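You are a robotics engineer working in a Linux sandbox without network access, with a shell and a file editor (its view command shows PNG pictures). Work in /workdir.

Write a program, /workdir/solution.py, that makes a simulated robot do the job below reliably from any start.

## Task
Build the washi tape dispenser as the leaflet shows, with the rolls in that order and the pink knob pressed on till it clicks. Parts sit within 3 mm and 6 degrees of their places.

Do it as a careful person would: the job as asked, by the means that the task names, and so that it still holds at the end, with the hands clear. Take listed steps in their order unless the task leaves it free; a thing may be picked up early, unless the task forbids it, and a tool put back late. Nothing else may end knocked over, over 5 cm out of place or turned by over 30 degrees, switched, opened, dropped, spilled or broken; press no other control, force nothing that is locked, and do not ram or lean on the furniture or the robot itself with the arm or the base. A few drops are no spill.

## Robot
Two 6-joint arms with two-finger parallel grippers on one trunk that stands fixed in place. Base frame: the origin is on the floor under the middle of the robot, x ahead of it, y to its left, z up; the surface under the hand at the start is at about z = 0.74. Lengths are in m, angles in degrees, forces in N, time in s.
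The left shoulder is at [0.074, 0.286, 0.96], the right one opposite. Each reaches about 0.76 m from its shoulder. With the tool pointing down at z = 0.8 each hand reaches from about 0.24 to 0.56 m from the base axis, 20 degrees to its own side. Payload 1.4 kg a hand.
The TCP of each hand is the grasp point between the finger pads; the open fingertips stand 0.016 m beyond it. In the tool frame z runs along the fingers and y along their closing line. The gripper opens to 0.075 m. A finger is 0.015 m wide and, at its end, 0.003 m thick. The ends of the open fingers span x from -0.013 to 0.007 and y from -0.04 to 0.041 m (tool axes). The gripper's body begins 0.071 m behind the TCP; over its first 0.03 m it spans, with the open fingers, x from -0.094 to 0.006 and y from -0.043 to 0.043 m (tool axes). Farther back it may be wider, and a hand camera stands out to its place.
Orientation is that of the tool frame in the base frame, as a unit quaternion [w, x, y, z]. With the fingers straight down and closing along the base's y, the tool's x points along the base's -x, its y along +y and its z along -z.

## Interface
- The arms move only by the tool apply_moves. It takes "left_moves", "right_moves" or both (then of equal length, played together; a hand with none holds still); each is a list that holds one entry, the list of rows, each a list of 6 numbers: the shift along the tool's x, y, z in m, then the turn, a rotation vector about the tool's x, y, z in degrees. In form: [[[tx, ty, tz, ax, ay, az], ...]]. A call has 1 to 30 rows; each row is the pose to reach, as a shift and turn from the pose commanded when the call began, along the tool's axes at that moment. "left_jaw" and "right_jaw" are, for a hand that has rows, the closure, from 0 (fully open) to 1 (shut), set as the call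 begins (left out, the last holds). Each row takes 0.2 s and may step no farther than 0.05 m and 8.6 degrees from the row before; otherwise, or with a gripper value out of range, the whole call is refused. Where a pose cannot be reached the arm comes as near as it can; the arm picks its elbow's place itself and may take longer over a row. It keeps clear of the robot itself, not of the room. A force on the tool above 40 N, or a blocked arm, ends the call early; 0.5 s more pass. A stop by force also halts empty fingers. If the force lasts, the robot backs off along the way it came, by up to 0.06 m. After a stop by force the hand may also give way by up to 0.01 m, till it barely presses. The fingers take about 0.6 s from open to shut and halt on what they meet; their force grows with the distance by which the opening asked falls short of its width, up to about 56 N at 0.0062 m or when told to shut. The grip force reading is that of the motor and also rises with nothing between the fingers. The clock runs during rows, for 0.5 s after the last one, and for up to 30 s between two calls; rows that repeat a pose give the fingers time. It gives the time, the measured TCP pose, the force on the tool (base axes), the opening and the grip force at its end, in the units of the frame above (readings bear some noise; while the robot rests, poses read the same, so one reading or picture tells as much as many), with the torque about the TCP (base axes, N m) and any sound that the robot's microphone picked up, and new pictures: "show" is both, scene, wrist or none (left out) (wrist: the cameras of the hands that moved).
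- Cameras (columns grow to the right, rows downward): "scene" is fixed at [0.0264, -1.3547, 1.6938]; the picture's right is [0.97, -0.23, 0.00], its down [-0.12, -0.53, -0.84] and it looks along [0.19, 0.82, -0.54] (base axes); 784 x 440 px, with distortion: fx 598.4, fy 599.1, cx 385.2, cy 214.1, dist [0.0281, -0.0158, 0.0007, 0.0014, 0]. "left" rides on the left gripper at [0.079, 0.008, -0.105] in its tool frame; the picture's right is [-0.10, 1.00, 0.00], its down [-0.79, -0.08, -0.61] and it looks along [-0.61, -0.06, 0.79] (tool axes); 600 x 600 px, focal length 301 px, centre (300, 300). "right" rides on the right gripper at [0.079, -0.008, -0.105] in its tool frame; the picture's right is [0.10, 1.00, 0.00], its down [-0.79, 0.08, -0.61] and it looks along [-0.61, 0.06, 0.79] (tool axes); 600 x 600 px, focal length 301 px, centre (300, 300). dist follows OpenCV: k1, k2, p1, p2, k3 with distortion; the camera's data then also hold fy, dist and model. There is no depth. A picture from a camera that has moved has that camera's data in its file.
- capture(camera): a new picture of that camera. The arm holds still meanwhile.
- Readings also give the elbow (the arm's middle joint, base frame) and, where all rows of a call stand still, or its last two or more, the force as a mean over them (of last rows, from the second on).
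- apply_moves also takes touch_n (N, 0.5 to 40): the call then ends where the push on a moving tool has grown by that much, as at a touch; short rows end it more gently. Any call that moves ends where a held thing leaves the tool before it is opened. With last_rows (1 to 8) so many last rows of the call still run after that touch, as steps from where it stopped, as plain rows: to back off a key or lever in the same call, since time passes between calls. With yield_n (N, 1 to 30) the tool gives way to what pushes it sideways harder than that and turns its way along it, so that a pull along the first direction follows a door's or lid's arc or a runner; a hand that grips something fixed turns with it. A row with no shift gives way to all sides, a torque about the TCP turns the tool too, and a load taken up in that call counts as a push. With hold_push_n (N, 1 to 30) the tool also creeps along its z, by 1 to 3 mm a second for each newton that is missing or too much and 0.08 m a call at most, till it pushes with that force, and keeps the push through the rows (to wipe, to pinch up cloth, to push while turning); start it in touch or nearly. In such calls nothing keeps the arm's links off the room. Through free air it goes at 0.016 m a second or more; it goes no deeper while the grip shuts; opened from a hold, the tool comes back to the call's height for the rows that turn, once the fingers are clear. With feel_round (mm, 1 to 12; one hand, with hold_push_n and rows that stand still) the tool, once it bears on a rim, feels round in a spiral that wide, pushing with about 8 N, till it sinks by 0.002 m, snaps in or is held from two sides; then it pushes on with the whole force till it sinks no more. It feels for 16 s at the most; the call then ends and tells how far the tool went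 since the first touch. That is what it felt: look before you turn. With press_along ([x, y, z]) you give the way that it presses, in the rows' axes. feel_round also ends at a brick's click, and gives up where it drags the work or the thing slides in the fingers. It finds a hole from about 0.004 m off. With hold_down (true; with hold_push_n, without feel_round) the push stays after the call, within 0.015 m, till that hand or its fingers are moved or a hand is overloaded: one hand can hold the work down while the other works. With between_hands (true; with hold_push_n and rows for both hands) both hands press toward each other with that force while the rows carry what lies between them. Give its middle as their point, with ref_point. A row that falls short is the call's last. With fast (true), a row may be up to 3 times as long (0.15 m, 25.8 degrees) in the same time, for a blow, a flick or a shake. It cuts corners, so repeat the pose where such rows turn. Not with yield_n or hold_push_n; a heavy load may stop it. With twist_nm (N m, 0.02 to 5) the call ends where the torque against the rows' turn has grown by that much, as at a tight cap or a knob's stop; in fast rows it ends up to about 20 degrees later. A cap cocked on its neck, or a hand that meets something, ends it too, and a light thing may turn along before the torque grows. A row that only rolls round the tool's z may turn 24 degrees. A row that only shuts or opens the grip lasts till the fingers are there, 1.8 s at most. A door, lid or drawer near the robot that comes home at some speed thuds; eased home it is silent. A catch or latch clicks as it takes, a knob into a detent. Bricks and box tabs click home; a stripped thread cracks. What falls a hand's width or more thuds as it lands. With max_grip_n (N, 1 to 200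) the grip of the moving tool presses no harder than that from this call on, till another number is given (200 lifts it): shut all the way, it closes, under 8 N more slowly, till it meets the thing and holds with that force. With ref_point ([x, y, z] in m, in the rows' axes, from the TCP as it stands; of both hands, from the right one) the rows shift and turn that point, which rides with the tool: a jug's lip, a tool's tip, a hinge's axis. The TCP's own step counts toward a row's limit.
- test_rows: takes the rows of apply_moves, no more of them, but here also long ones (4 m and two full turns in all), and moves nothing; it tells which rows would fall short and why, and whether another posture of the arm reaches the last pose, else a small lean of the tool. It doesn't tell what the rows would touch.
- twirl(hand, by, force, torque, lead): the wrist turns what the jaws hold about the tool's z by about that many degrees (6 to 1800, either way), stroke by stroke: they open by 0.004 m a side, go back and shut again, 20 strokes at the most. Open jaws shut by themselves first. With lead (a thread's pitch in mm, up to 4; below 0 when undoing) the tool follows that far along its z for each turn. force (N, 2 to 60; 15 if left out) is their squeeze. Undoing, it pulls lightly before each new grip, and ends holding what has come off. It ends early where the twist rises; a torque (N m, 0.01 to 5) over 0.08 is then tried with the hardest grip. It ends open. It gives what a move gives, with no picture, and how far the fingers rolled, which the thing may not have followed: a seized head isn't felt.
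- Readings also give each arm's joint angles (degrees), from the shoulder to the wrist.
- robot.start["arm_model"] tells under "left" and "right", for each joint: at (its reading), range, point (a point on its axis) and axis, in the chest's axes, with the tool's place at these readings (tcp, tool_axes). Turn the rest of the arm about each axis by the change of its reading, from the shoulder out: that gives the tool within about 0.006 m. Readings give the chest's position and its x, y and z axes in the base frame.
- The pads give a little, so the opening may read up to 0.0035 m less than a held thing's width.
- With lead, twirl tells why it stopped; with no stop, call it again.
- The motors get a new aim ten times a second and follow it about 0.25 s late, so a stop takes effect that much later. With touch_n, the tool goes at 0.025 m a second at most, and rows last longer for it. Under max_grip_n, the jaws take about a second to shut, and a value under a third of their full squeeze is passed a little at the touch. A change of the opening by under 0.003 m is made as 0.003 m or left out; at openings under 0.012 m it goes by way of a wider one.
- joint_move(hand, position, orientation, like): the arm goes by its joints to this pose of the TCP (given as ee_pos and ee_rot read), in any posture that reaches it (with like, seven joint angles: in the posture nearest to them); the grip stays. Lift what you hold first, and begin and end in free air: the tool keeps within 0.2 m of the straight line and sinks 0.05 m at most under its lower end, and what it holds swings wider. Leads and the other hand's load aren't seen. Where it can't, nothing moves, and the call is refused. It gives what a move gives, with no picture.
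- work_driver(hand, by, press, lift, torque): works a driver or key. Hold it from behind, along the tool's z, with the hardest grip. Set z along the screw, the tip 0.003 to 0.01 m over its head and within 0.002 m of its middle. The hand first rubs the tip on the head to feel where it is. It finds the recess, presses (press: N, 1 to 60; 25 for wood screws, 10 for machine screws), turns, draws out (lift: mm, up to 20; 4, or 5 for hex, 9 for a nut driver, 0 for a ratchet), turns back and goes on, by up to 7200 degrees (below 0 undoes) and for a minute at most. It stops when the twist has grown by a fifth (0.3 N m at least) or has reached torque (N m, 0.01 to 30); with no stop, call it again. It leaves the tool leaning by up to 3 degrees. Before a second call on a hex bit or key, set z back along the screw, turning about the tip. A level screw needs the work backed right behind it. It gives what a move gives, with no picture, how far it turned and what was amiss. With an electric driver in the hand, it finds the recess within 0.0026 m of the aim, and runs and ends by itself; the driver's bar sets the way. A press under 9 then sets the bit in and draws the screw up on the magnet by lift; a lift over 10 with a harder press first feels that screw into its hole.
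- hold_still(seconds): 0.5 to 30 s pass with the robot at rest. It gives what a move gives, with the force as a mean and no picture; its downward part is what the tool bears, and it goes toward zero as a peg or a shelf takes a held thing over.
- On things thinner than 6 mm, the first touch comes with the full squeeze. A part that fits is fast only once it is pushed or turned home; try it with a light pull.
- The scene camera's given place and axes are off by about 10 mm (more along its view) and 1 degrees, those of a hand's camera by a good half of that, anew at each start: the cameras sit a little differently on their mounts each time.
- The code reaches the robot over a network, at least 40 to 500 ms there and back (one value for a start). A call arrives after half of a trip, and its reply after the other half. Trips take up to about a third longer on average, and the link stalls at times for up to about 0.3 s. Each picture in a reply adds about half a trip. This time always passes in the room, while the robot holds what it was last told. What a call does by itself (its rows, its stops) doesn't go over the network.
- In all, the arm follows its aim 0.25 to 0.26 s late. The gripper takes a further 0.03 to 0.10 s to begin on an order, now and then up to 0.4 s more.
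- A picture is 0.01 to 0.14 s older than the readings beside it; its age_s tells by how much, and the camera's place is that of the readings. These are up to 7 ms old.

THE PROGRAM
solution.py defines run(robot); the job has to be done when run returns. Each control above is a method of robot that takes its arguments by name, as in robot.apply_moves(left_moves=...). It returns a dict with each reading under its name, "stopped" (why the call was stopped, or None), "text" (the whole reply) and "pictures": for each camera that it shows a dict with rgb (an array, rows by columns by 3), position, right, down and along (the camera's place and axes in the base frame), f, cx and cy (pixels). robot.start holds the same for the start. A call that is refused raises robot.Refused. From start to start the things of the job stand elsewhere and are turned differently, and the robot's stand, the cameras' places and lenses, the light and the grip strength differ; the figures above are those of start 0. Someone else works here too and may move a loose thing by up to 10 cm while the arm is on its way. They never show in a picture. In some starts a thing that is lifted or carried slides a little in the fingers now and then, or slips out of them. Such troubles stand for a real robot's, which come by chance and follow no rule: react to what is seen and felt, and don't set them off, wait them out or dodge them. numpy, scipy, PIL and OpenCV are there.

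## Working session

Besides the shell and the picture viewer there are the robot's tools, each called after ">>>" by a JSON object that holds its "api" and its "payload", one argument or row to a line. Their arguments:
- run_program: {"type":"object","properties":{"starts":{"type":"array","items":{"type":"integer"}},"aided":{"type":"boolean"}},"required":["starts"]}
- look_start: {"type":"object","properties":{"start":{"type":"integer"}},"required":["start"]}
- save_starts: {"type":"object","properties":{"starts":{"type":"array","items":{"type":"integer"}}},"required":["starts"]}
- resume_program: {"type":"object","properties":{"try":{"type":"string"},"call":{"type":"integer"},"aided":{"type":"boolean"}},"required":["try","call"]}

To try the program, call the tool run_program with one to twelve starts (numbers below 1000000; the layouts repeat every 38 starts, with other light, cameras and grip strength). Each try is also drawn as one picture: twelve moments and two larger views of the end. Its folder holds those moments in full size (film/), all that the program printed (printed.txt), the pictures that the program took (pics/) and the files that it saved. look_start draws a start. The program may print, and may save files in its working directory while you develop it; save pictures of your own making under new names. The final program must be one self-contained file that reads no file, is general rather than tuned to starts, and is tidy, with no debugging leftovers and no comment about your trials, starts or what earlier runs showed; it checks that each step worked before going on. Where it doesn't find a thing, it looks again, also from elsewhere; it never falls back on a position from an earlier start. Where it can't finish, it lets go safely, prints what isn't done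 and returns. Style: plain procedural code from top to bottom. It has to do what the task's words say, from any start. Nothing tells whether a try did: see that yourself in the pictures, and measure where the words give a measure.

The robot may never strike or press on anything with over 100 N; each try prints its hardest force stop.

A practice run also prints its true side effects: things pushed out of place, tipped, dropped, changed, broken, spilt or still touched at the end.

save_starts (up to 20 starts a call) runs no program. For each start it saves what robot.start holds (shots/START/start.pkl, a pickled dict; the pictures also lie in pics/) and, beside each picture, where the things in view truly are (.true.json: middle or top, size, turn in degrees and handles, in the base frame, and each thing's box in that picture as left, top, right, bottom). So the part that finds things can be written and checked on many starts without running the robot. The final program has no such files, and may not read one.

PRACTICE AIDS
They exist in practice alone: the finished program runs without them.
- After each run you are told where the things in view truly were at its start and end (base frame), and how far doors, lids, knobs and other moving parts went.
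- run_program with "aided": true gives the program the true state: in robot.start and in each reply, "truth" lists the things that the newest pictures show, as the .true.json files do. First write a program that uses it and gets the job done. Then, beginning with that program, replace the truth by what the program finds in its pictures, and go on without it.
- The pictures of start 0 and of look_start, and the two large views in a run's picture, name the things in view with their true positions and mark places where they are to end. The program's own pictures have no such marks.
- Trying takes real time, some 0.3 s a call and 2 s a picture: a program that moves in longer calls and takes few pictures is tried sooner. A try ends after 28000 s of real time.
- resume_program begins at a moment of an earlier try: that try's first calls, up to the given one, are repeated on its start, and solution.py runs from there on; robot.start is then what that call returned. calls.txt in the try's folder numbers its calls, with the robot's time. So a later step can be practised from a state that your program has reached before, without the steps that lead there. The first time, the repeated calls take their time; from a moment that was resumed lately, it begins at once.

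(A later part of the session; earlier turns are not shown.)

```bash
cd /workdir; cat src/e_vision.py src/f_survey.py
```

```text
# ---------------------------------------------------------------- seeing

def view_from(picture, hand):
    arm = arms[hand]
    image = cv2.GaussianBlur(picture["rgb"].astype(np.float32), (0, 0), 0.6)
    return dict(image=image, f=picture["f"], centre=np.array([picture["cx"], picture["cy"]]) - 0.5, hand=hand,
                q=arm["q"], width=arm["width"], camera=tool(hand) @ arm["mount"])


def snap(robot, hand):
    """A view from the hand's camera, taken with the arm at rest."""
    for _ in range(4):
        before = arms[hand]["motors"]
        reply = send(robot, hand, [arms[hand]["aim"]], rest=0, show="wrist")
        if abs(arms[hand]["motors"] - before).max() < 0.4 * DEG:
            break
        log("still moving", (arms[hand]["motors"] - before) / DEG)
    return log_view(view_from(reply["pictures"][hand], hand))


def pixels(view, points):
    """Pixels of points given in the camera's frame."""
    return points[..., :2] / np.maximum(points[..., 2:], MM) * view["f"] + view["centre"]


def rays_through(view, uv):
    rays = np.c_[(uv - view["centre"]) / view["f"], np.ones(len(uv))] @ view["camera"][:3, :3].T
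    return rays / np.linalg.norm(rays, axis=1, keepdims=True)


def in_picture(view, uv, border=0):
    return ((uv >= border) & (uv <= np.array(view["image"].shape[1::-1]) - 1 - border)).all(-1)


def sample(image, uv):
    uv = np.clip(np.rint(uv), 0, np.array(image.shape[1::-1]) - 1).astype(int)
    return image[uv[..., 1], uv[..., 0]]


def surroundings(view, *without):
    """What else the view shows: the room, the camera's own hand and the other arm."""
    hand = view["hand"]
    other = arms[OTHER[hand]]
    own = hand_scene(tool_at(hand, view["q"]), view["width"])[:2] + [(PALM[:1], tool_at(hand, view["q"]))]
    return [item for item in room(*without) if item[0] is not LEAFLET_ROOM] + own + hand_scene(tool(OTHER[hand]), other["width"])


def edges(view, solids, T, others, gap=2 * MM):
    """Points on the edges that should show, their normals in the picture and the step of log colour across them."""
    X, eye = inv(view["camera"]) @ T, view["camera"][:3, 3]
    points, tangents = outline(solids, gap, inv(X)[:3, 3])
    seen = carry(X, points)
    uv = pixels(view, seen)
    along = pixels(view, carry(X, points + 0.1 * MM * tangents)) - uv
    length = np.linalg.norm(along, axis=1)
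    spaced = np.diff(np.floor(np.cumsum(np.minimum(length * gap / (0.1 * MM) / 2, 1)) + 0.5), prepend=0) > 0
    keep = spaced & (seen[:, 2] > 0.03) & in_picture(view, uv, 4) & (length * seen[:, 2] > 0.02 * MM * view["f"])
    points, seen, uv, normals = points[keep], seen[keep], uv[keep], along[keep, ::-1] * [-1, 1] / length[keep, None]
    scene = [(solids, T)] + others
    keep = cast(scene, eye, rays_through(view, uv))[0] > np.linalg.norm(seen, axis=1) - MM
    points, uv, normals = points[keep], uv[keep], normals[keep]
    beside = uv + np.array([-3, -0.75, 0.75, 3])[:, None, None] * normals
    rays = rays_through(view, beside.reshape(-1, 2))
    depth, colour, owner = cast(scene, eye, rays)
    x, y, z = carry(inv(tool_at(view["hand"], view["q"])), eye + rays * np.minimum(depth, 1)[:, None]).T
    colour -= 1.3 * ((owner == 0) & (view["width"] < 0.02) & (abs(y) < 0.01) & (abs(x + 0.04) < 0.03) & (abs(z) < 0.025))[:, None]
    steps = np.diff(colour.reshape(4, -1, 3), axis=0)
    size = np.linalg.norm(steps, axis=2)
    keep = (size[1] > 0.25) & (size[[0, 2]].max(0) < 0.5 * size[1]) & (owner.reshape(4, -1)[1:3] == 0).any(0)
    return points[keep], normals[keep], steps[1, keep]


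def edge_hits(view, uv, normals, steps, reach):
    """Along each normal: where the picture has steps of the expected kind, and how strong they are."""
    offsets = np.arange(-reach - 1, reach + 2.0)
    profile = 0
    for aside in (-1.5, 0, 1.5):
        line = (uv + aside * normals[:, ::-1] * [1, -1])[:, None] + offsets[:, None] * normals[:, None]
        profile += cv2.remap(view["image"], line.astype(np.float32), None, cv2.INTER_LINEAR, borderMode=cv2.BORDER_REPLICATE) / 3
    level = cv2.blur(profile, (9, 1), borderType=cv2.BORDER_REPLICATE)[:, 1:-1] if reach > 5 else profile.mean(1, keepdims=True)
    change = (profile[:, 2:] - profile[:, :-2]) / (level + 8)
    wanted = steps - 0.8 * steps.mean(1, keepdims=True)
    wanted /= np.linalg.norm(wanted, axis=1, keepdims=True)
    size = np.linalg.norm(change, axis=2)
    strength = np.sqrt(np.maximum(np.einsum("nlc,nc->nl", change, wanted), 0) * size)
    a, b, c = strength[:, :-2], strength[:, 1:-1], strength[:, 2:]
    peak = (b > a) & (b >= c) & (b > 0.06) & (b > 0.45 * size[:, 1:-1])
    return (offsets[2:-2] + peak * 0.5 * (a - c) / np.minimum(a - 2 * b + c, -1e-6),
            np.minimum(peak * b / (0.35 * np.linalg.norm(steps, axis=1, keepdims=True)), 1))


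def fit(view, solids, expected, others, spread, axes=np.eye(4), reaches=(14, 6, 3), start=None, end_on=False):
    """Moves a model onto its edges in the picture. The spread (mm, degrees) about the expected pose is along the axes.

    A rod that is seen end on is not moved along or about its axis. Returns the pose and the share of its edges that were found.
    """
    turned = np.kron(np.eye(2), axes[:3, :3].T @ expected[:3, :3])
    prior = turned.T @ np.diag((np.array(spread) * ([MM] * 3 + [DEG] * 3)) ** -2.0) @ turned
    prior += np.diag([0, MM**-2, 0, 0, DEG**-2, 0]) * 25 * end_on
    T = expected if start is None else start
    to_camera = inv(view["camera"])
    for reach in reaches:
        points, normals, steps = edges(view, solids, T, others)
        if len(points) < 10:
            return expected, 0.0
        uv = pixels(view, carry(to_camera @ T, points))
        places, strengths = edge_hits(view, uv, normals, steps, reach)
        each = np.arange(len(points))
        for width in np.geomspace(0.7 * reach, max(1, reach / 6), 6):
            X = to_camera @ T
            seen = carry(X, points)
            misses = places - ((pixels(view, seen) - uv) * normals).sum(1, keepdims=True)
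            scores = strengths / (1 + (misses / width) ** 2) ** 2
            best = scores.argmax(1)
            miss, weight = misses[each, best], scores[each, best] / width**2
            pull = np.c_[normals, -(normals * seen[:, :2]).sum(1) / seen[:, 2]] * view["f"] / seen[:, 2:] @ X[:3, :3]
            J = np.c_[pull, np.cross(points, pull)]
            T = T @ pose(np.linalg.solve(J.T @ (J * weight[:, None]) + prior, J.T @ (weight * miss) - prior @ unpose(inv(expected) @ T)))
    good = (abs(miss) < 1.2) & (strengths[each, best] > 0.2)
    log_fit(view, T, points, good)
    return T, float(good.mean())


def edge_scores(view, solids, T, candidates, others):
    """For many poses near T, how well the model's edges lie on the picture's."""
    level = np.log(cv2.GaussianBlur(view["image"], (0, 0), 2.4) + 10)
    slopes = np.stack([cv2.Sobel(level, -1, 1, 0), cv2.Sobel(level, -1, 0, 1)], -1).reshape(*level.shape[:2], 6) / 8
    points, normals, steps = edges(view, solids, T, others, 5 * MM)
    wanted = (steps[:, :, None] * normals[:, None]).reshape(-1, 6) / np.linalg.norm(steps, axis=1, keepdims=True)
    return np.concatenate([np.clip((sample(slopes, pixels(view, carry(batch, points))) * wanted).sum(2), 0, 0.07).sum(1)
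                           for batch in np.array_split(inv(view["camera"]) @ candidates, len(candidates) // 500 + 1)])


def best_of(view, solids, T, candidates, others):
    scores = edge_scores(view, solids, T, candidates, others)
    return candidates[scores.argmax()] if scores.any() else T


def levels(view):
    """The picture's log colours, with its colour cast taken out by the board's known colour."""
    if "levels" not in view:
        level = np.log(view["image"] + 5)
        uv = np.mgrid[10:600:20, 10:600:20].reshape(2, -1).T
        bare = abs(cast(surroundings(view), view["camera"][:3, 3], rays_through(view, uv))[1] - np.log(SLATE)).max(1) < 0.01
        if bare.sum() > 40:
            off = np.median(sample(level, uv[bare]) - np.log(np.array(SLATE) + 5), 0)
            level -= np.clip(off - off.mean(), -0.1, 0.1).astype(np.float32)
        view["levels"] = level
    return view["levels"]


def likeness(view, colour, shade=0.0):
    """For each pixel, from 0 to 1, how well it suits this colour; shade lets darker pixels pass."""
    if (colour, shade) not in view:
        own = np.log(np.array(colour, np.float32) + 5)
        strength = np.linalg.norm(own - own.mean())
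        hue = (own - own.mean()) / strength
        difference = levels(view) - own
        brightness = difference.mean(2)
        along, across = difference @ hue, difference @ np.cross(hue, np.ones(3, np.float32) / 3**0.5)
        tint = (along / max(0.16, 0.42 * strength)) ** 2 + (across / 0.17) ** 2
        darkest = {WHITE: -0.85, WOOD: -1.6}.get(colour, -1.3) - shade
        view[colour, shade] = (brightness > darkest) * (brightness < (0.3 if colour == WALNUT else 0.6)) / (1 + tint**3)
    return view[colour, shade]


def coloured(view, what, T, others):
    """The share of the thing that is in sight, and how well that part has its colour."""
    uv = pixels(view, carry(inv(view["camera"]) @ T, what["inner"][:150]))
    rays = rays_through(view, uv)
    _, colour, owner = cast([(what["solids"], T)] + others, view["camera"][:3, 3], rays)
    tint = colour - np.log(what["colour"])
    seen = in_picture(view, uv) & (owner == 0)
    own = seen & (np.ptp(tint, axis=1) < 0.01)
    if own.sum() < 6:
        return seen.mean(), 0.0
    return seen.mean(), np.average(sample(likeness(view, what["colour"], 0.6), uv[own]), weights=np.exp(3 * tint[own, 0]))


def guesses(view, what, rest, yaws, count):
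    """Scores and poses, best first, at which the outline of a resting thing would enclose its colour in the picture."""
    match, eye = likeness(view, what["colour"]), view["camera"][:3, 3]
    size = what["inner"].std(0).max()
    stride = 3 if size < 0.04 else 4
    near = cv2.blur(match, (9, 9)) > 0.2
    if what["hollow"]:
        near = cv2.morphologyEx(near.astype(np.uint8), cv2.MORPH_CLOSE, np.ones((91, 91), np.uint8)) > 0
    uv = np.argwhere(cv2.dilate(near.astype(np.uint8), np.ones((11, 11), np.uint8))[::stride, ::stride])[:, ::-1] * stride
    rays = rays_through(view, uv)
    rays = rays[rays[:, 2] < -0.25]
    spots = eye + rays * ((rest[2, 3] - eye[2]) / rays[:, 2:])
    spots += rays * (-BOARD_THICKNESS / rays[:, 2] * ~on_board(spots, 8 * MM))[:, None]
    spots = spots[may_lie(what, spots, eye)]
    spots = spots[::len(spots) // 4000 + 1]
    heights = what["inner"] @ rest[2, :3]
    probes = what["inner"][heights > (np.percentile(heights, 75) if what["hollow"] or what["colour"] == WHITE else -1)][:60]
    around = np.array([np.cos(np.arange(16) * np.pi / 8), np.sin(np.arange(16) * np.pi / 8)])
    corners = np.vstack([body["corners"] for body in what["solids"]])
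    to_camera, found, chosen = inv(view["camera"]), [], []
    centres = carry(to_camera, spots)[:, None]
    for turned in rz(yaws) @ rest:
        R = to_camera[:3, :3] @ turned[:3, :3]
        score = sample(match, pixels(view, centres + probes @ R.T)).mean(1)
        likely = np.flatnonzero(score > 0.4)
        rim = pixels(view, centres[likely] + corners @ R.T)
        ring = np.take_along_axis(rim, (rim @ around).argmax(1)[..., None], 1) + 3.5 * around.T
        score = score[likely] - 0.8 * np.where(in_picture(view, ring), sample(match, ring), 0.5).mean(1)
        found += [(score[k], shift(*(spots[likely[k]] - turned[:3, 3])) @ turned) for k in np.argsort(-score)[:30]]
    for score, T in sorted(found, key=lambda item: -item[0]):
        if score > 0.35 and len(chosen) < count and all(np.linalg.norm((T - U)[:3, 3]) > 2 * size for _, U in chosen):
            chosen.append((score, T))
    return chosen


def on_board(spots, margin=0.0):
    """Whether these points are over the board; all are, as long as its place is not known."""
    boards = [T for solids, T in fixtures if solids is BOARD]
    return outside(BOARD[0], carry(inv(boards[0]), spots) * [1, 1, 0] - [0, 0, 7 * MM]) < margin if boards else spots[:, 0] > 0


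def may_lie(what, spots, eye):
    """Whether a thing may be seen at these points: not behind the leaflet, and not against a ground of its own colour."""
    x, y = spots[:, 0], spots[:, 1]
    if what is BASE:
        return (x > 0.3) & (x < 0.72) & (abs(y) < 0.35)
    if what["colour"] == WOOD:
        return on_board(spots, 5 * MM)
    white = what["colour"] == WHITE
    sights = spots + [0, 0, 0.02 * white] - eye
    far = np.linalg.norm(sights, axis=1)
    to_leaflet = cast([item for item in fixtures if item[0] is LEAFLET_ROOM], eye, sights / far[:, None])[0]
    return (x > 0.15) & (x < 0.85) & (abs(y) < 0.7) & (to_leaflet > far + 0.2 * white)


def turned_round(view, name, T):
    """The knob and the lying bar look much the same either way round. Returns the other way's pose if that is the true one."""
    X = inv(view["camera"]) @ T
    eye, t = inv(X)[:3, 3], np.arange(24) * 15 * DEG
    if name == "knob" and abs(eye[1]) > 0.25 * np.linalg.norm(eye):
        rings = [np.c_[r * np.cos(t), np.full(24, 8.75 * np.sign(eye[1])), r * np.sin(t)] * MM for r in (1.5, 8)]
        middle, around = [np.median(sample(view["image"], pixels(view, carry(X, ring))).sum(1)) for ring in rings]
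        if (middle < 0.78 * around) == (eye[1] < 0):
            return T @ rz(180)
    if name == "bar" and abs(T[2, 0]) > 0.7:
        (_, share), (other, other_share) = [fit(view, LYING_BAR, U, surroundings(view, name), (2, 2, 1, 2, 2, 2), reaches=(5, 3))
                                            for U in (T, T @ shift(z=5.5 * MM) @ rx(180))]
        log("ridge", share, other_share)
        if other_share > share + 0.08:
            return other
    return None


# ---------------------------------------------------------------- calibration
# The readings are off by joint offsets, a shifted foot and a shifted camera. The open fingers in the picture tell
# where the camera sits, and pictures of the dispenser's base from several sides tell the rest.

def begin(robot):
    start = robot.start
    for hand in HANDS:
        axes, picture = start["arm_model"][hand]["point"], start["pictures"][hand]
        foot = shift(*(np.array(start["chest position"]) + [axes[0][0], axes[0][1], axes[1][2]]))
        mount = inv(read_pose(start, hand)) @ read_camera(picture)
        arms[hand] = dict(foot=foot, true_foot=foot, offsets=np.zeros(6), mount=mount, given_mount=mount, q=np.zeros(6),
                          park=angles(inv(foot) @ shift(0.28, 0.47 * SIDE[hand], 0.97) @ DOWN), views=[])
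    note(start)
    kinds = {"base": BASE, "dowel": DOWEL, "left cheek": CHEEK, "right cheek": CHEEK, "bar": BAR, "knob": KNOB, **ROLLS}
    things.update({name: dict(kind=what, on=None, pose=None, last=shift(0.4, 0, BOARD_TOP), tried=[]) for name, what in kinds.items()})
    fixtures[:] = [(PLATFORM, shift(z=arms["left"]["foot"][2, 3])), (TABLE, shift(0.6, 0, BOARD_TOP))]
    for hand in HANDS:
        take_aim(robot, hand)


def place_base(T):
    things["base"].update(pose=T, seen=True)
    fixtures[2:] = [(BOARD, T)] + [(LEAFLET_ROOM, T @ shift(0.145, y, -BOARD_THICKNESS)) for y in (-0.2, 0.2)]


def rough_base(view, expected):
    """The base's pose in a view whose camera may be some degrees off."""
    X = inv(view["camera"]) @ expected
    sight = X[:3, 3] / np.linalg.norm(X[:3, 3])
    grid = np.arange(-0.17, 0.171, 0.012)
    turns = products(products(turn(0, grid), turn(1, grid)), np.array([pose(np.r_[0, 0, 0, sight * a * DEG]) for a in (-7, -3.5, 0, 3.5, 7)]))
    others = surroundings(view, "base")[-6:]
    ranges = shift(*np.outer(X[:3, 3], (-0.12, -0.06, 0, 0.06, 0.12))) @ X
    best = best_of(view, BASE["solids"], expected, view["camera"] @ products(turns, ranges), [(BOARD, expected)] + others), 0
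    for pockets in (0, 0, 1, -1):
        start = best[0] @ shift(y=pockets * POCKET_PITCH)
        found = fit(view, BASE["solids"], start, [(BOARD, start)] + others, (30, 30, 30, 6, 6, 6), reaches=(16, 10, 6, 3, 3))
        best = max(best, found, key=lambda item: item[1])
        if best[1] > 0.93:
            break
    return best


def look_from(robot, hand, T):
    """The view from a tool pose, or None if the arm does not get there."""
    try:
        travel(robot, hand, T)
    except Failed:
        return None
    return snap(robot, hand)


def find_base(robot, hand):
    for x, y, pitch in ((0.38, 0.06, 18), (0.46, 0.0, 25), (0.36, 0.2, 15), (0.3, -0.03, 10)):
        view = look_from(robot, hand, shift(x, y * SIDE[hand], 0.98) @ ry(-pitch) @ DOWN)
        if view is None:
            continue
        found = [rough_base(view, T) for _, T in guesses(view, BASE, shift(z=BOARD_TOP), range(-10, 11, 5), 2)]
        T, share = max(found, key=lambda item: item[1], default=(None, 0))
        log("first base view", share)
        if share > 0.8:
            arms[hand]["views"].append(dict(view, base=inv(view["camera"]) @ T))
            return T
    raise Failed("the dispenser's base is not in sight")


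def base_views(hand, count):
    """Tool poses that show the base, as unlike each other as the arm allows."""
    turns = products(products(rz(np.arange(-100, 101, 20)), ry(-np.arange(-10, 51, 15))), rx([-25, 0, 25]) @ DOWN)
    tools = shift(*things["base"]["pose"][:3, 3]) @ products(turns, shift(x=[-0.015, -0.03], z=[-0.12, -0.19]))
    q = angles_for(hand, tools)
    q = q[(leeway(hand, q) > 8) & (tools[:, 2, 3] > BOARD_TOP + 0.10)]
    q = q[arm_clearance(hand, q, FULL_OPENING, obstacles(hand)) > 0.025]
    chosen = [arms[hand]["q"]]
    for _ in range(count):
        chosen.append(q[np.linalg.norm((q[:, None] - chosen) * [2, 1, 1, 1, 1.5, 0.7], axis=2).min(1).argmax()])
    return tool_at(hand, np.array(sorted(chosen[1:], key=lambda q: q[5])))


def calibrate_mount(hand, views):
    """The camera's place on the hand, from the fingers' outline in the mean of some views."""
    arm = arms[hand]
    view = dict(views[0], image=np.mean([view["image"] for view in views], 0), camera=arm["given_mount"])
    shapes = [[hull(body["corners"] / MM + [0, s * view["width"] / 2 / MM, 0]) for body in FINGERS[s]] for s in (1, -1)]
    tips, roots = [[solid(shape, BLACK) for finger in shapes for shape in finger[part]] for part in (slice(2), slice(2, 3))]
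    across, along = np.arange(-14, 15) * MM, np.arange(-20, 21, 2) * MM
    shifts = view["camera"] @ shift(*np.meshgrid(across, across, along)).reshape(-1, 4, 4) @ inv(view["camera"])
    T = best_of(view, tips, shift(), shifts, [(roots + PALM[:1], shift())])
    T, share = fit(view, tips, shift(), [(roots + PALM[:1], T)], (6, 6, 8, 0.4, 0.4, 0.4), reaches=(5, 3, 3), start=T)
    arm["finger_mount"] = inv(T) @ arm["given_mount"] if share > 0.5 else None
    log("mount", hand, share, unpose(inv(arm["given_mount"]) @ inv(T) @ arm["given_mount"]) / ([MM] * 3 + [DEG] * 3))


def calibrate():
    """Fits both arms' errors and the base's place to all views of the base."""
    base = things["base"]["pose"]
    scale = np.r_[np.tile([3 * DEG] * 6 + [9 * MM] * 3 + [0.4 * DEG] * 3 + [4 * MM] * 3 + [0.5 * DEG] * 3, 2), 0.1, 0.1, 10 * DEG]
    hands = [hand for hand in HANDS if arms[hand]["views"]]
    angles_seen = {hand: np.array([view["q"] for view in arms[hand]["views"]]) for hand in hands}
    bases_seen = {hand: np.array([view["base"] for view in arms[hand]["views"]]) for hand in hands}

    def adopt(x):
        for hand, errors in zip(HANDS, (x * scale)[:36].reshape(2, 3, 6)):
            arm = arms[hand]
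            arm.update(offsets=errors[0], true_foot=arm["foot"] @ pose(errors[1]), mount=arm["given_mount"] @ pose(errors[2]))
        dx, dy, yaw = (x * scale)[36:]
        return shift(base[0, 3] + dx, base[1, 3] + dy, BOARD_TOP) @ turn(2, yaw)

    def misfit(x):
        T, misses = adopt(x), [x]
        for hand in hands:
            arm = arms[hand]
            seen = tool_at(hand, angles_seen[hand]) @ arm["mount"] @ bases_seen[hand]
            misses.append((unpose(inv(T) @ seen) / ([1.0 * MM] * 3 + [0.3 * DEG] * 3)).ravel())
            if arm.get("finger_mount") is not None:
                misses.append(unpose(inv(arm["mount"]) @ arm["finger_mount"]) / ([0.7 * MM] * 3 + [0.3 * DEG] * 3))
        return np.concatenate(misses)

    result = least_squares(misfit, np.zeros(39), loss="soft_l1", f_scale=2.0, max_nfev=25)
    place_base(adopt(result.x))
    log("calibrated", np.sqrt(np.mean(result.fun[39:] ** 2)), things["base"]["pose"][:3, 3] / MM)


def calibrate_arm(robot, hand):
    arm = arms[hand]
    T = find_base(robot, hand)
    if things["base"]["pose"] is None:
        place_base(shift(T[0, 3], T[1, 3], BOARD_TOP))
    calibrate()
    views = []
    for target in base_views(hand, 6):
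        view = look_from(robot, hand, target)
        if view is None:
            continue
        views.append(view)
        T, share = rough_base(view, things["base"]["pose"])
        log("base view", share)
        if share > 0.8:
            arm["views"].append(dict(view, base=inv(view["camera"]) @ T))
            calibrate()
    calibrate_mount(hand, views)
    calibrate()


# ---------------------------------------------------------------- finding the parts

def measure(view, name, expected, spread, search=False, end_on=False):
    """A thing's pose near where it is expected, or with search farther off, and from 0 to 1 how surely it is there."""
    what, others = things[name]["kind"], surroundings(view, name)
    T, share = fit(view, what["solids"], expected, others, spread, reaches=(8, 5, 3), end_on=end_on)
    if search and share < 0.9:
        wide = np.array(spread) * [2, 2, 1, 2.5, 2.5, 2]
        far, far_share = fit(view, what["solids"], expected, others, wide, reaches=(24, 16, 10, 5, 3), end_on=end_on)
        if far_share > share + 0.04:
            T, share = far, far_share
    in_sight, match = coloured(view, what, T, others)
    log("measure", name, share, in_sight, match, unpose(T @ shift(*-expected[:3, 3]) @ inv(expected @ shift(*-expected[:3, 3])))[3:] / DEG, (T - expected)[:3, 3] / MM)
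    return T, share * min(1, match / (0.45 if what["hollow"] else 0.7)) * min(1, in_sight / 0.3)


def sightings(views, name, rests, heights=(0,)):
    """Where the views seem to show a loose part: pairs of sureness and pose, the surest first."""
    what, found = things[name]["kind"], []
    scene = room(name)
    taken = [item for item in scene if any(item[0] is thing["kind"]["solids"] for thing in things.values())]
    for height in heights:
        for rest, yaws in rests:
            likely = [(score - 0.5 * distance(T, view["camera"]), view, T) for view in views
                      for score, T in guesses(view, what, shift(z=BOARD_TOP + height) @ rest, yaws, 4 if what["colour"] == WOOD else 2)
                      if (clearance(carry(T, what["inner"]), taken) < 0).mean() < 0.3
                      and clearance(carry(T, what["skin"]), scene).min() < 0.022]
            for _, view, T in sorted(likely, key=lambda item: -item[0])[:5]:
                T, sureness = measure(view, name, T, (10, 10, 1, 1, 1, 10))
                found.append((sureness, T))
                if sureness > 0.85 and len(heights) == 1 and rest is rests[0][0]:
                    return found[-1:]
                if 0.2 < sureness < 0.85:
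                    tilted, tilted_sureness = measure(view, name, T, (10, 10, 8, 12, 12, 12))
                    if tilted_sureness > sureness + 0.08:
                        found.append((tilted_sureness - 0.08, tilted))
    log("sightings", name, [(round(s, 2), (T[:3, 3] / MM).round()) for s, T in sorted(found, key=lambda item: -item[0])[:4]])
    return sorted([item for item in found if item[0] > 0.35], key=lambda item: -item[0])


def overviews(robot, hand):
    """Views of this hand's side of the table. Where the arm is too short, the hand stays nearer and looks up more."""
    x, y, _ = fixtures[2][1][:3, 3]
    back, views = np.arange(0, 0.25, 0.02), []
    for ahead, aside, pitch in ((-0.17, 0.06, 0), (-0.02, 0.22, 20), (-0.17, 0.28, 0)):
        tools = shift(x + ahead - back, y + aside * SIDE[hand], 0.96) @ ry(-pitch - 60 * back) @ DOWN
        views.append(look_from(robot, hand, tools[np.argmax(leeway(hand, angles_for(hand, tools)) > 2)]))
    return [view for view in views if view is not None]


def place_leaflet(views):
    base = where("base")
    places = shift(*np.meshgrid(np.arange(0.13, 0.23, 0.005), np.arange(-0.2, 0.2, 0.01)), -BOARD_THICKNESS)
    candidates = products(base @ places, rz(np.arange(-12, 13, 2)))
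    scores = sum(edge_scores(view, LEAFLET, base @ shift(0.18, 0, -BOARD_THICKNESS), candidates, surroundings(view)[:-3]) for view in views)
    fixtures[3:] = [(LEAFLET_ROOM, candidates[np.argmax(scores)])]
    log("leaflet", dp(inv(base) @ fixtures[3][1]))


def spot(views, name):
    """Notes the pose of a part that suits the most views, or else where to look for it more closely."""
    thing, found = things[name], sightings(views, name, things[name]["kind"]["rests"])
    sure = [T for sureness, T in found if sureness > 0.72]
    thing["pose"] = max(sure, key=lambda T: sum(measure(view, name, T, (2, 2, 1, 1, 1, 1))[1] for view in views), default=None)
    if found:
        thing["last"] = found[0][1]


def survey(robot):
    views = []
    for hand in HANDS:
        park(robot, OTHER[hand])
        calibrate_arm(robot, hand)
        views += overviews(robot, hand)
    for view in views:
        view["camera"] = tool_at(view["hand"], view["q"]) @ arms[view["hand"]]["mount"]
    place_leaflet(views)
    for name in list(things)[1:]:
        spot(views, name)
        log("spot", name, None if things[name]["pose"] is None else things[name]["pose"][:3, 3] / MM)
    cheeks = [things[hand + " cheek"] for hand in HANDS]
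    if all(cheek["pose"] is not None for cheek in cheeks) and cheeks[0]["pose"][1, 3] < cheeks[1]["pose"][1, 3]:
        cheeks[0]["pose"], cheeks[1]["pose"] = cheeks[1]["pose"], cheeks[0]["pose"]
    for name, stand in (("left cheek", CHEEK_HOLDER), ("right cheek", CHEEK_HOLDER), ("dowel", DOWEL_RESTS)):
        if things[name]["pose"] is not None:
            T = where(name)
            fixtures.append((stand, shift(*T[:3, 3]) @ turn(2, np.arctan2(-T[0, 1], T[1, 1]))))
```

```bash
cd /workdir; cat src/g_plan.py; sed -n 1,280p src/h_hands.py
```

```text
# ---------------------------------------------------------------- choosing grasps

PLAY, RELAY_COST = 14 * MM, 2.5


def reach_cost(hand, tools, approach):
    """Grows as the arm nears its limits at these tool poses or at the start of their approach; inf beyond them."""
    ends = np.array([tools, shift(*approach) @ tools])
    q = angles_for(hand, ends)
    spare = leeway(hand, q).min(0)
    cost = 4 * np.exp(-np.maximum(spare, 0) / 7) + 0.15 * ((q[0] / [2, 9, 9, 2, 1, 2]) ** 2).sum(-1)
    return np.where((spare > 0) & (tools[..., 2, 2] < -0.2), cost, np.inf)


def hold_costs(hand, what, poses, scene, approach, play, least_gap=0.0):
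    """For each pose of a part and each of its grasps: the cost of holding it so, and the tool's pose.

    The fingers need play beyond the part's width.
    """
    costs, chosen = [], []
    for hold in what["grasps"]:
        tools = poses[:, None] @ what["symmetries"] @ hold["tool"]
        cost = reach_cost(hand, tools, approach)
        order = np.argsort(cost, 1)[:, :8 if len(poses) == 1 else 3]
        tools, cost = np.take_along_axis(tools, order[..., None, None], 1), np.take_along_axis(cost, order, 1)
        able = np.isfinite(cost)
        if able.any():
            gap = arm_clearance(hand, angles_for(hand, tools[able]), min(hold["width"] + play, FULL_OPENING), scene)
            cost[able] += np.where(gap > least_gap, 3 * np.exp(-np.maximum(gap, least_gap) / (3 * MM)), np.inf)
        best = np.arange(len(poses)), cost.argmin(1)
        costs.append(cost[best])
        chosen.append(tools[best])
    return np.stack(costs, 1), np.stack(chosen, 1)


def best_hold(hand, name, T, hold, approach=UP, play=PLAY):
    """The easiest tool pose for this grasp of the part at T, among those that its symmetry allows."""
    what = dict(things[name]["kind"], grasps=[hold])
    cost, tools = hold_costs(hand, what, T[None], hindrances(name, T), approach, play, -3 * MM)
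    if not np.isfinite(cost[0, 0]):
        raise Failed("no room for the hand")
    return tools[0, 0]


def hindrances(name, T):
    """The scene for a hand that holds a part at T; the rolls in the pockets give way to the fingers."""
    among_rolls = name in ROLLS and np.linalg.norm((inv(where("base")) @ T - GOALS[name])[:3, 3]) < 0.01
    return room(name, *[key for key in ROLLS if among_rolls and things[key]["on"] == "base"])


def resting_places(name, way):
    """Poses at which a part may be set down: on the board, with the most room around, and clear of a way at the base."""
    what, scene = things[name]["kind"], room(name)[4:] + [(way, where("base")), (way, shift(z=-0.02) @ where("base"))]
    grid = np.array([(x, y, BOARD_TOP + 0.012) for x in np.arange(0.28, 0.56, 0.015) for y in np.arange(-0.33, 0.34, 0.015)])
    grid = grid[on_board(grid, -0.001) & on_board(grid + [0.04, 0.04, 0]) & on_board(grid - [0.035, 0.04, 0])]
    spots = []
    for spot in grid[np.argsort(0.12 * abs(grid[:, 1]) - clearance(grid, scene, 0.09))]:
        if len(spots) < 8 and all(np.linalg.norm(spot - other) > 0.05 for other in spots):
            spots.append(spot)
    rests = np.array([rz(yaw) @ rest for rest, yaws in what["stands"] for yaw in yaws])
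    places = products(shift(*np.array(spots)[:, :2].T, BOARD_TOP), rests)
    points = carry(places, what["skin"])
    return places[(clearance(points, scene, 0.02).min(1) > 0.012) & on_board(points.reshape(-1, 3)).reshape(len(places), -1).all(1)]


def parking_place(hand, name, hold):
    """Where to leave a part that is held so: lying low and, if that can be, out of the hands' way. None if there is no room."""
    for way in (HAND_ROOM, KNOB_ROOM, []):
        places = resting_places(name, way)
        if len(places):
            costs = hold_costs(hand, dict(things[name]["kind"], grasps=[hold]), places, room(name), UP, PLAY)[0][:, 0]
            if np.isfinite(costs.min()):
                return places[np.argmin(costs + 60 * places[:, 2, 3])]
    return None


def leaning_plan(name):
    """Like plan, for a part that no plain grasp reaches: the fingers may lean sideways or stay higher."""
    what, T, scene = things[name]["kind"], where(name), room(name)[1:]
    least, best = np.inf, None
    for hold in what["grasps"]:
        plain = T @ what["symmetries"] @ hold["tool"]
        plain = plain[(plain[:, 2, 2] < -0.3) & (abs(plain[:, 2, 1]) < 0.7)]
        tips = shift(*(plain @ shift(z=0.012))[:, :3, 3].T) @ turn(2, np.arctan2(-plain[:, 0, 1], plain[:, 1, 1]))
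        leans = (0, 8, 18, 28, 38) if hold["width"] < 0.02 else (0, 8, 14)
        for lean, up, hand in product(leans, (0, 3 * MM, 6 * MM), HANDS) if len(plain) else ():
            opening = hold["width"] + 0.012 * np.tan(lean * DEG) + 9 * MM
            tools = np.concatenate([about(tips, shift(z=up) @ rx(side * lean)) @ plain for side in (1, -1)])
            cost = reach_cost(hand, tools, UP) + lean / 10 + up / (3 * MM) + 1.5 * things[name]["tried"].count((hand, lean))
            cost[hand_clearance(tools, opening, fixtures[:1]) < 0] = np.inf
            able = np.argsort(cost)[:min(12, (cost < least).sum())]
            if len(able):
                gap = arm_clearance(hand, angles_for(hand, tools[able]), opening, scene)
                cost = cost[able] + np.where(gap > -9 * MM, 2 * np.exp(-np.maximum(gap, -9 * MM) / (3 * MM)), np.inf)
                k = able[cost.argmin()]
                if cost.min() < least:
                    least = cost.min()
                    best = hand, dict(hold, tool=inv(T) @ tools[k], aligned=inv(T) @ shift(z=up) @ plain[k % len(plain)],
                                      opening=opening, retreat=-0.035 * tools[k, :3, 2], key=lean), None
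                    log("askew", name, hand, least, hold["width"] / MM, lean, up / MM, gap[cost.argmin()] / MM)
    if best is None:
        lose(name)
        raise Failed(f"the {name} is out of reach")
    return best


def way_out(hand, name, T):
    """How the fingers at T leave a part, and come to it: upward, and as far backward as they can if the part stands tall."""
    backs = [0.035, 0.025, 0.015, 0] if where(name)[2, 3] > BOARD_TOP + 0.055 else [0]
    ways = UP - np.outer(backs, T[:3, 2])
    return ways[np.minimum(leeway(hand, angles_for(hand, shift(*ways.T) @ T)), 3).argmax()]


def plan(name):
    """The hand and grasp to pick a part with, and where to set it down for a new grasp (None: at its goal), or None."""
    what, goal, scene = things[name]["kind"], where("base") @ GOALS[name], room(name)
    prices = np.array([hold["cost"] for hold in what["grasps"]])
    picks, tools, onward, stops = {}, {}, {}, {hand: [None] * len(prices) for hand in HANDS}
    for hand in HANDS:
        (picks[hand],), (tools[hand],) = hold_costs(hand, what, where(name)[None], scene, UP, PLAY)
        picks[hand] += [0.7 * things[name]["tried"].count((hand, g)) for g in range(len(prices))]
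        onward[hand] = hold_costs(hand, what, goal[None], hindrances(name, goal), what["approach"], 3 * MM)[0][0] + prices
        onward[hand][[hand not in what["hands"] or not hold["final"] for hold in what["grasps"]]] = np.inf
    if all(np.isinf(onward[hand]).all() for hand in HANDS):
        raise Failed(f"the place of the {name} is out of reach")
    direct = min((picks[hand] + onward[hand]).min() for hand in HANDS)
    places = resting_places(name, AXLE_WAY) if direct > RELAY_COST else []
    if len(places):
        there = {hand: hold_costs(hand, what, places, scene, UP, PLAY)[0] for hand in HANDS}
        for _ in range(2):
            remaining = RELAY_COST + np.min([(there[hand] + onward[hand]).min(1) for hand in HANDS], 0)
            for hand in HANDS:
                relayed = there[hand] + remaining[:, None] + prices
                for g in np.flatnonzero(relayed.min(0) < onward[hand]):
                    onward[hand][g], stops[hand][g] = relayed[:, g].min(), places[relayed[:, g].argmin()]
    hand = min(HANDS, key=lambda hand: (picks[hand] + onward[hand]).min())
    g = (picks[hand] + onward[hand]).argmin()
    log("plan", name, hand, g, picks[hand][g], onward[hand][g], None if stops[hand][g] is None else unpose(stops[hand][g]) / ([MM] * 3 + [DEG] * 3))
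    if not np.isfinite(picks[hand][g] + onward[hand][g]):
        return None
    hold, T = what["grasps"][g], tools[hand][g]
    return hand, dict(hold, tool=inv(where(name)) @ T, opening=hold["width"] + PLAY, retreat=way_out(hand, name, T), key=g), stops[hand][g]


def shut_in(name):
    """Whether a loose part near the base will be hard to get at once the parts before it are in place."""
    if distance(where(name), where("base")) > 0.22 or where(name)[0, 3] < where("base")[0, 3]:
        return False
    earlier = list(GOALS)[:list(GOALS).index(name)]
    scenes = room(name), room(name, *earlier) + [(things[key]["kind"]["solids"], where("base") @ GOALS[key]) for key in earlier]
    what = things[name]["kind"]
    now, later = [min((hold_costs(hand, what, where(name)[None], scene, UP, PLAY)[0][0] + [hold["cost"] for hold in what["grasps"]]).min()
                      for hand in HANDS) for scene in scenes]
    return later >= (1 if name == "bar" else now + 2)


def in_the_way(name):
    """The loose parts to move first: those that would be shut in, and those where the dowel or the knob has to pass."""
    loose = [key for key in GOALS if key != name and things[key]["on"] is None and things[key]["pose"] is not None]
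    return [key for key in loose if len(things[key]["tried"]) < 4 and shut_in(key)
            or name in ("dowel", "knob") and clearance(carry(where(key), things[key]["kind"]["skin"]), [(KNOB_ROOM, where("base"))]).min() < 0]


# ---------------------------------------------------------------- picking and placing

SEARCH = np.array([(0, 0), (0, 1), (0, 0), (0, -1), (1.5, 0.5), (-1.5, 0.5), (0, 2.5), (0, 0), (2.5, 1), (-2.5, 1),
                   (0, -2.5), (0, 4), (2, 3), (-2, 3), (2, -2), (-2, -2)]) * MM
KNOB_WAY = ((19, 6, 12), (14, 6, 12), (5, 6, 12), (4, -6, 12), (2, -3, 0), (1, 0, 0))  # mm out, mm up and degrees of tilt


def close_views(robot, hand, point, count):
    """Views of a point from unlike sides, each with the point clear of the fingers."""
    turns = products(rz(np.arange(-80, 81, 20)), ry(-np.arange(-30, 61, 10)) @ DOWN)
    tools = shift(*point) @ products(turns, shift(z=[-0.13, -0.2]))
    q = angles_for(hand, tools)
    able = (leeway(hand, q) > 4) & (tools[:, 2, 3] > BOARD_TOP + 0.11)
    if able.any():
        able[able] = arm_clearance(hand, q[able], arms[hand]["width"], obstacles(hand), load_of(hand)) > 0.02
    tools, cost = tools[able], (0.3 * reach_cost(hand, tools, UP) + 3 * tools[:, 2, 2] + 8 * distance(tools, shift(*point)))[able]
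    views = []
    for _ in range(count if able.any() else 0):
        target = tools[cost.argmin()]
        cost = cost + 3 * np.exp(-distance(tools @ arms[hand]["mount"], target @ arms[hand]["mount"]) / 0.08)
        views.append(look_from(robot, hand, target))
    return [view for view in views if view is not None]


def nearest_hands(T):
    return sorted(HANDS, key=lambda hand: (held_by(hand) is not None, -SIDE[hand] * (T - where("base"))[1, 3]))


def agreed(views, name, T):
    """A pose near T that suits several views, and how sure that is."""
    for view in views + views[:1]:
        fitted, sureness = measure(view, name, T, (6, 6, 6, 8, 8, 8), search=True)
        T = fitted if sureness > 0.3 else T
    return np.mean(sorted(measure(view, name, T, (1.5, 1.5, 1.5, 1, 1, 1))[1] for view in views)[-2:]), T


def pin_down(robot, hand, name, T):
    """Looks closely around the pose T for a part, however it lies. Returns those views; its pose is noted if it shows."""
    what = things[name]["kind"]
    views = close_views(robot, hand, np.r_[T[:2, 3], BOARD_TOP], 3)
    best_sureness = 0.55
    for stage in range(3 if len(views) > 1 else 0):
        if stage == 0:
            candidates = [T, where("base") @ GOALS[name]]
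        else:
            rests, heights = (what["rests"], [0]) if stage == 1 else (what["rests"] + what["leans"], [0, 0.016, 0.03, 0.055])
            candidates = [U for _, U in sightings(views, name, rests, heights)[:8]]
        for sureness, U in [agreed(views, name, U) for U in candidates]:
            log("agreed", name, stage, sureness, dp(U))
            if sureness > best_sureness:
                best_sureness, things[name]["pose"] = sureness, U
        if best_sureness > 0.75:
            break
    return views


def find(robot, name):
    """Searches for a part that is not where it was: near that place first, then all over the table."""
    thing = things[name]
    for hand in nearest_hands(thing["last"]):
        park(robot, OTHER[hand])
        set_jaw(robot, hand, FULL_OPENING)
        views = pin_down(robot, hand, name, thing["last"])
        if thing["pose"] is None:
            views += overviews(robot, hand)
            for _, T in sightings(views, name, thing["kind"]["rests"] + thing["kind"]["leans"])[:2]:
                if thing["pose"] is None:
                    pin_down(robot, hand, name, T)
        if thing["pose"] is not None:
            return
    raise Failed(f"the {name} is not in sight")


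def assembly():
    """The names and solids of the base and of the cheeks in it."""
    cheeks = [name for name in ("left cheek", "right cheek") if things[name]["on"] == "base"]
    return ["base"] + cheeks, BASE["solids"] + [moved(body, GOALS[name][:3, 3]) for name in cheeks for body in CHEEK["solids"]]


def see_base(view):
    """Measures where the base stands, by its own edges and those of the cheeks in it."""
    names, solids = assembly()
    others = surroundings(view, *names)
    T, share = fit(view, solids, where("base"), others, (3, 3, 2, 1, 1, 1.5), reaches=(10, 5, 3))
    log("base", share, dp(inv(where("base")) @ T))
    if share < 0.78:
        far, far_share = fit(view, solids, where("base"), others, (8, 8, 3, 1, 1, 4), reaches=(26, 18, 10, 5, 3))
        log("base wide", far_share, dp(inv(where("base")) @ far))
        if far_share > share + 0.05:
            T, share = far, far_share
    things["base"]["seen"] = share > 0.45
    if not things["base"]["seen"]:
        raise Failed("the base is not where it was")
    record("base", T)


def find_base_again(robot):
    """Searches for the base around its last place."""
    names, solids = assembly()
    last, steps = where("base"), np.arange(-0.11, 0.111, 0.003)
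    candidates = products(shift(*np.meshgrid(steps, steps)).reshape(-1, 4, 4) @ last, rz(np.arange(-30, 31, 3)))
    for hand in nearest_hands(last):
        park(robot, OTHER[hand])
        for view in close_views(robot, hand, last[:3, 3], 3):
            record("base", last)
            record("base", best_of(view, solids, last, candidates, surroundings(view, *names)))
            try:
                return see_base(view)
            except Failed:
                record("base", last)
    raise Failed("the base is not in sight")


def see_grip(view, name, least_share=0.6):
    """Measures how a part sits in the fingers; False if that does not show. A large slip has to suit the picture better."""
    hand, solids, others, end_on = view["hand"], things[name]["kind"]["solids"], surroundings(view, name), name == "dowel"
    T, share = fit(view, solids, where(name), others, (1.5, 0.7, 1.5, 1, 3, 1), tool(hand), (4, 3), end_on=end_on)
    log("grip", name, share, dp(inv(tool(hand)) @ T @ inv(things[name]["pose"])))
    if share < 0.9:
        slipped, wide_share = fit(view, solids, where(name), others, (6, 0.7, 6, 1, 12, 1), tool(hand), (22, 16, 10, 5, 3), end_on=end_on)
        log("grip wide", name, wide_share, dp(inv(tool(hand)) @ slipped @ inv(things[name]["pose"])))
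        if wide_share > max(share + 0.08, 0.5 + 0.02 * distance(slipped, where(name)) / MM):
            T, share = slipped, wide_share
    if share > least_share:
        record(name, T, hand)
    return share > least_share


def inspect(robot, hand, name, near):
    """Holds a part before the bare board, close to the pose near, and measures how it sits in the fingers."""
    arm, grip, scene = arms[hand], things[name]["pose"], obstacles(hand)
    steps = np.arange(-0.12, 0.121, 0.03)
    tools = products(shift(*np.meshgrid(steps, steps, (0, 0.03))).reshape(-1, 4, 4) @ near @ inv(grip), ry([0, 12]))
    tools = tools[leeway(hand, angles_for(hand, tools)) > 1]
    tools = tools[arm_clearance(hand, angles_for(hand, tools), arm["width"], scene, load_of(hand)) > 0.012]
    margin = 0.02 * np.c_[np.cos(np.arange(60)), np.sin(np.arange(60)), np.zeros(60)]
    sights = carry(inv(arm["mount"]) @ grip, things[name]["kind"]["inner"][:60]) + margin
    sights /= np.linalg.norm(sights, axis=1, keepdims=True)
    merits = []
    for T in tools:
        camera = T @ arm["mount"]
        bare = abs(cast(scene[2:], camera[:3, 3], sights @ camera[:3, :3].T)[1] - np.log(SLATE)).max(1) < 0.01
        merits.append(bare.mean() - np.linalg.norm(unpose(inv(T @ grip) @ near) * [1.2, 1.2, 1.2, 0.3, 0.3, 0.3]))
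    if merits:
        travel(robot, hand, tools[np.argmax(merits)])
    see_grip(snap(robot, hand), name)


def measure_loose(view, name):
    """Like measure, for a part on the table. If it is not plain to see at its place, the ground around is searched."""
    expected, spread, steps, end_on = where(name), (5, 5, 1.5, 4, 4, 5), np.arange(-24, 25, 2) * MM, name == "dowel"
    T, sureness = measure(view, name, expected, spread, search=True, end_on=end_on)
    if sureness < 0.7 and not end_on:
        around = products(shift(*np.meshgrid(steps, steps)), about(shift(*expected[:3, 3]), rz([-6, -3, 0, 3, 6])) @ expected)
        start = best_of(view, things[name]["kind"]["solids"], expected, around, surroundings(view, name))
        far, far_sureness = measure(view, name, start, spread, end_on=end_on)
        if far_sureness > sureness + 0.1:
            return far, far_sureness
    return T, sureness


def look_before_grasp(robot, hand, name, hold):
    """Brings the open fingers over a part and measures where it is."""
    set_jaw(robot, hand, hold["opening"])
    planned = where(name)
    for _ in range(3):
        expected = where(name)
        travel(robot, hand, shift(*hold["retreat"]) @ expected @ hold["tool"])
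        view = snap(robot, hand)
        T, sureness = measure_loose(view, name)
        if sureness < 0.5:
            lose(name)
            raise Failed(f"the {name} is not where it was")
        record(name, T)
        other_way = turned_round(view, name, T)
        if other_way is not None:
            record(name, other_way)
            raise Failed(f"the {name} lies the other way round")
        if distance(T, planned) > 0.02:
            raise Failed(f"the {name} has moved")
        if distance(T, expected) < 5 * MM:
            return


def pick(robot, hand, name, hold):
    park(robot, OTHER[hand])
    things[name]["tried"].append((hand, hold["key"]))
    look_before_grasp(robot, hand, name, hold)
    target = where(name) @ hold["tool"]
    slide(robot, hand, target, pace=0.2)
    settle(robot, hand, target, 1.6 * MM, 2)
    log("at grasp", dp(inv(target) @ tool(hand)))
    if distance(target, tool(hand)) > 7 * MM:
        raise Failed(f"the fingers do not get round the {name}")
    set_jaw(robot, hand, 0, things[name]["kind"]["squeeze"])
    width = arms[hand]["width"]
    log("width", width / MM, hold["width"] / MM)
    least, most = (hold["width"] - 8 * MM, hold["opening"] - 2 * MM) if "aligned" in hold else (hold["width"] - 5 * MM, hold["width"] + 3 * MM)
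    if not least < width < most:
        lose(name)
        raise Failed(f"the fingers missed the {name}")
    x, _, z, _, pitch, _ = unpose(inv(tool(hand)) @ target)
    things[name].update(on=hand, width=min(width, hold["width"]), pose=pose([x, 0, z, 0, pitch, 0]) @ inv(hold["tool"]))
    draw_off(robot, hand)
    slide(robot, hand, shift(*hold["retreat"]) @ tool(hand))
    if "aligned" in hold and arms[hand]["width"] < hold["width"] + 2 * MM:
        things[name]["pose"] = pose([x, 0, z, 0, pitch, 0]) @ inv(hold["aligned"])


def offset(name):
    """How far a part is from its goal, along the base's axes."""
    return (inv(where("base")) @ where(name) - GOALS[name])[:3, 3]


def draw_off(robot, hand):
    """If the hand has the dowel or the knob part of the way on, it draws it off along the axle."""
    name = held_by(hand)
    if name in ("dowel", "knob"):
        x, y, z = offset(name)
        out = things[name]["kind"]["approach"][1]
        if np.hypot(x, z) < 0.015 and -0.3 < y / out < 0.97:
            slide(robot, hand, shift(*where("base")[:3, :3] @ [0, out - y, 0]) @ tool(hand), pace=0.2)


def present_hold(hand):
    return dict(tool=inv(things[held_by(hand)]["pose"]), width=arms[hand]["width"])


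def carrying_pose(hand, name, T, approach, play):
    """The part's pose, alike to T by symmetry, at which the hand that has it is most at ease."""
    return best_hold(hand, name, T, present_hold(hand), approach, play) @ things[name]["pose"]


def bring_to(robot, hand, name, T, move=slide, **options):
    return move(robot, hand, T @ inv(things[name]["pose"]), **options)


def let_go(robot, hand, name, play, on=None):
    """Opens the fingers by some play and lifts the hand away."""
    record(name, where(name), on)
    set_jaw(robot, hand, arms[hand]["width"] + play)
    slide(robot, hand, shift(*way_out(hand, name, tool(hand))) @ tool(hand))


def set_down(robot, hand, name, place):
    T = carrying_pose(hand, name, place, UP, PLAY)
    if T[2, 3] > BOARD_TOP + 0.03:
        inspect(robot, hand, name, shift(z=0.03) @ T)
    bring_to(robot, hand, name, shift(z=0.015) @ T, come_down)
    see_grip(snap(robot, hand), name)
    bring_to(robot, hand, name, shift(z=-MM) @ T, pace=0.12)
    log("set down", dp(inv(shift(*T[:3, 3])) @ where(name) @ inv(T) @ shift(*T[:3, 3])))
    if (where(name) - T)[2, 3] > 8 * MM:
        fixtures.append((BUMP, shift(*T[:2, 3], BOARD_TOP)))
        raise Failed(f"something lies where the {name} was to be set down")
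    let_go(robot, hand, name, PLAY)
    if name == "dowel":
        lose(name)


def lower_and_release(robot, hand):
    """Lowers what the hand holds till it rests on something, and lets go."""
    name = held_by(hand)
    height = carry(where(name), things[name]["kind"]["skin"])[:, 2].min() - BOARD_TOP
    slide(robot, hand, shift(z=-height) @ tool(hand), pace=0.12, touch_n=5)
    take_aim(robot, hand)
    let_go(robot, hand, name, PLAY)
    lose(name)


def put_away(robot, hand):
    name = held_by(hand)
    place = parking_place(hand, name, present_hold(hand))
    if place is None:
        lower_and_release(robot, hand)
    else:
        set_down(robot, hand, name, place)
```

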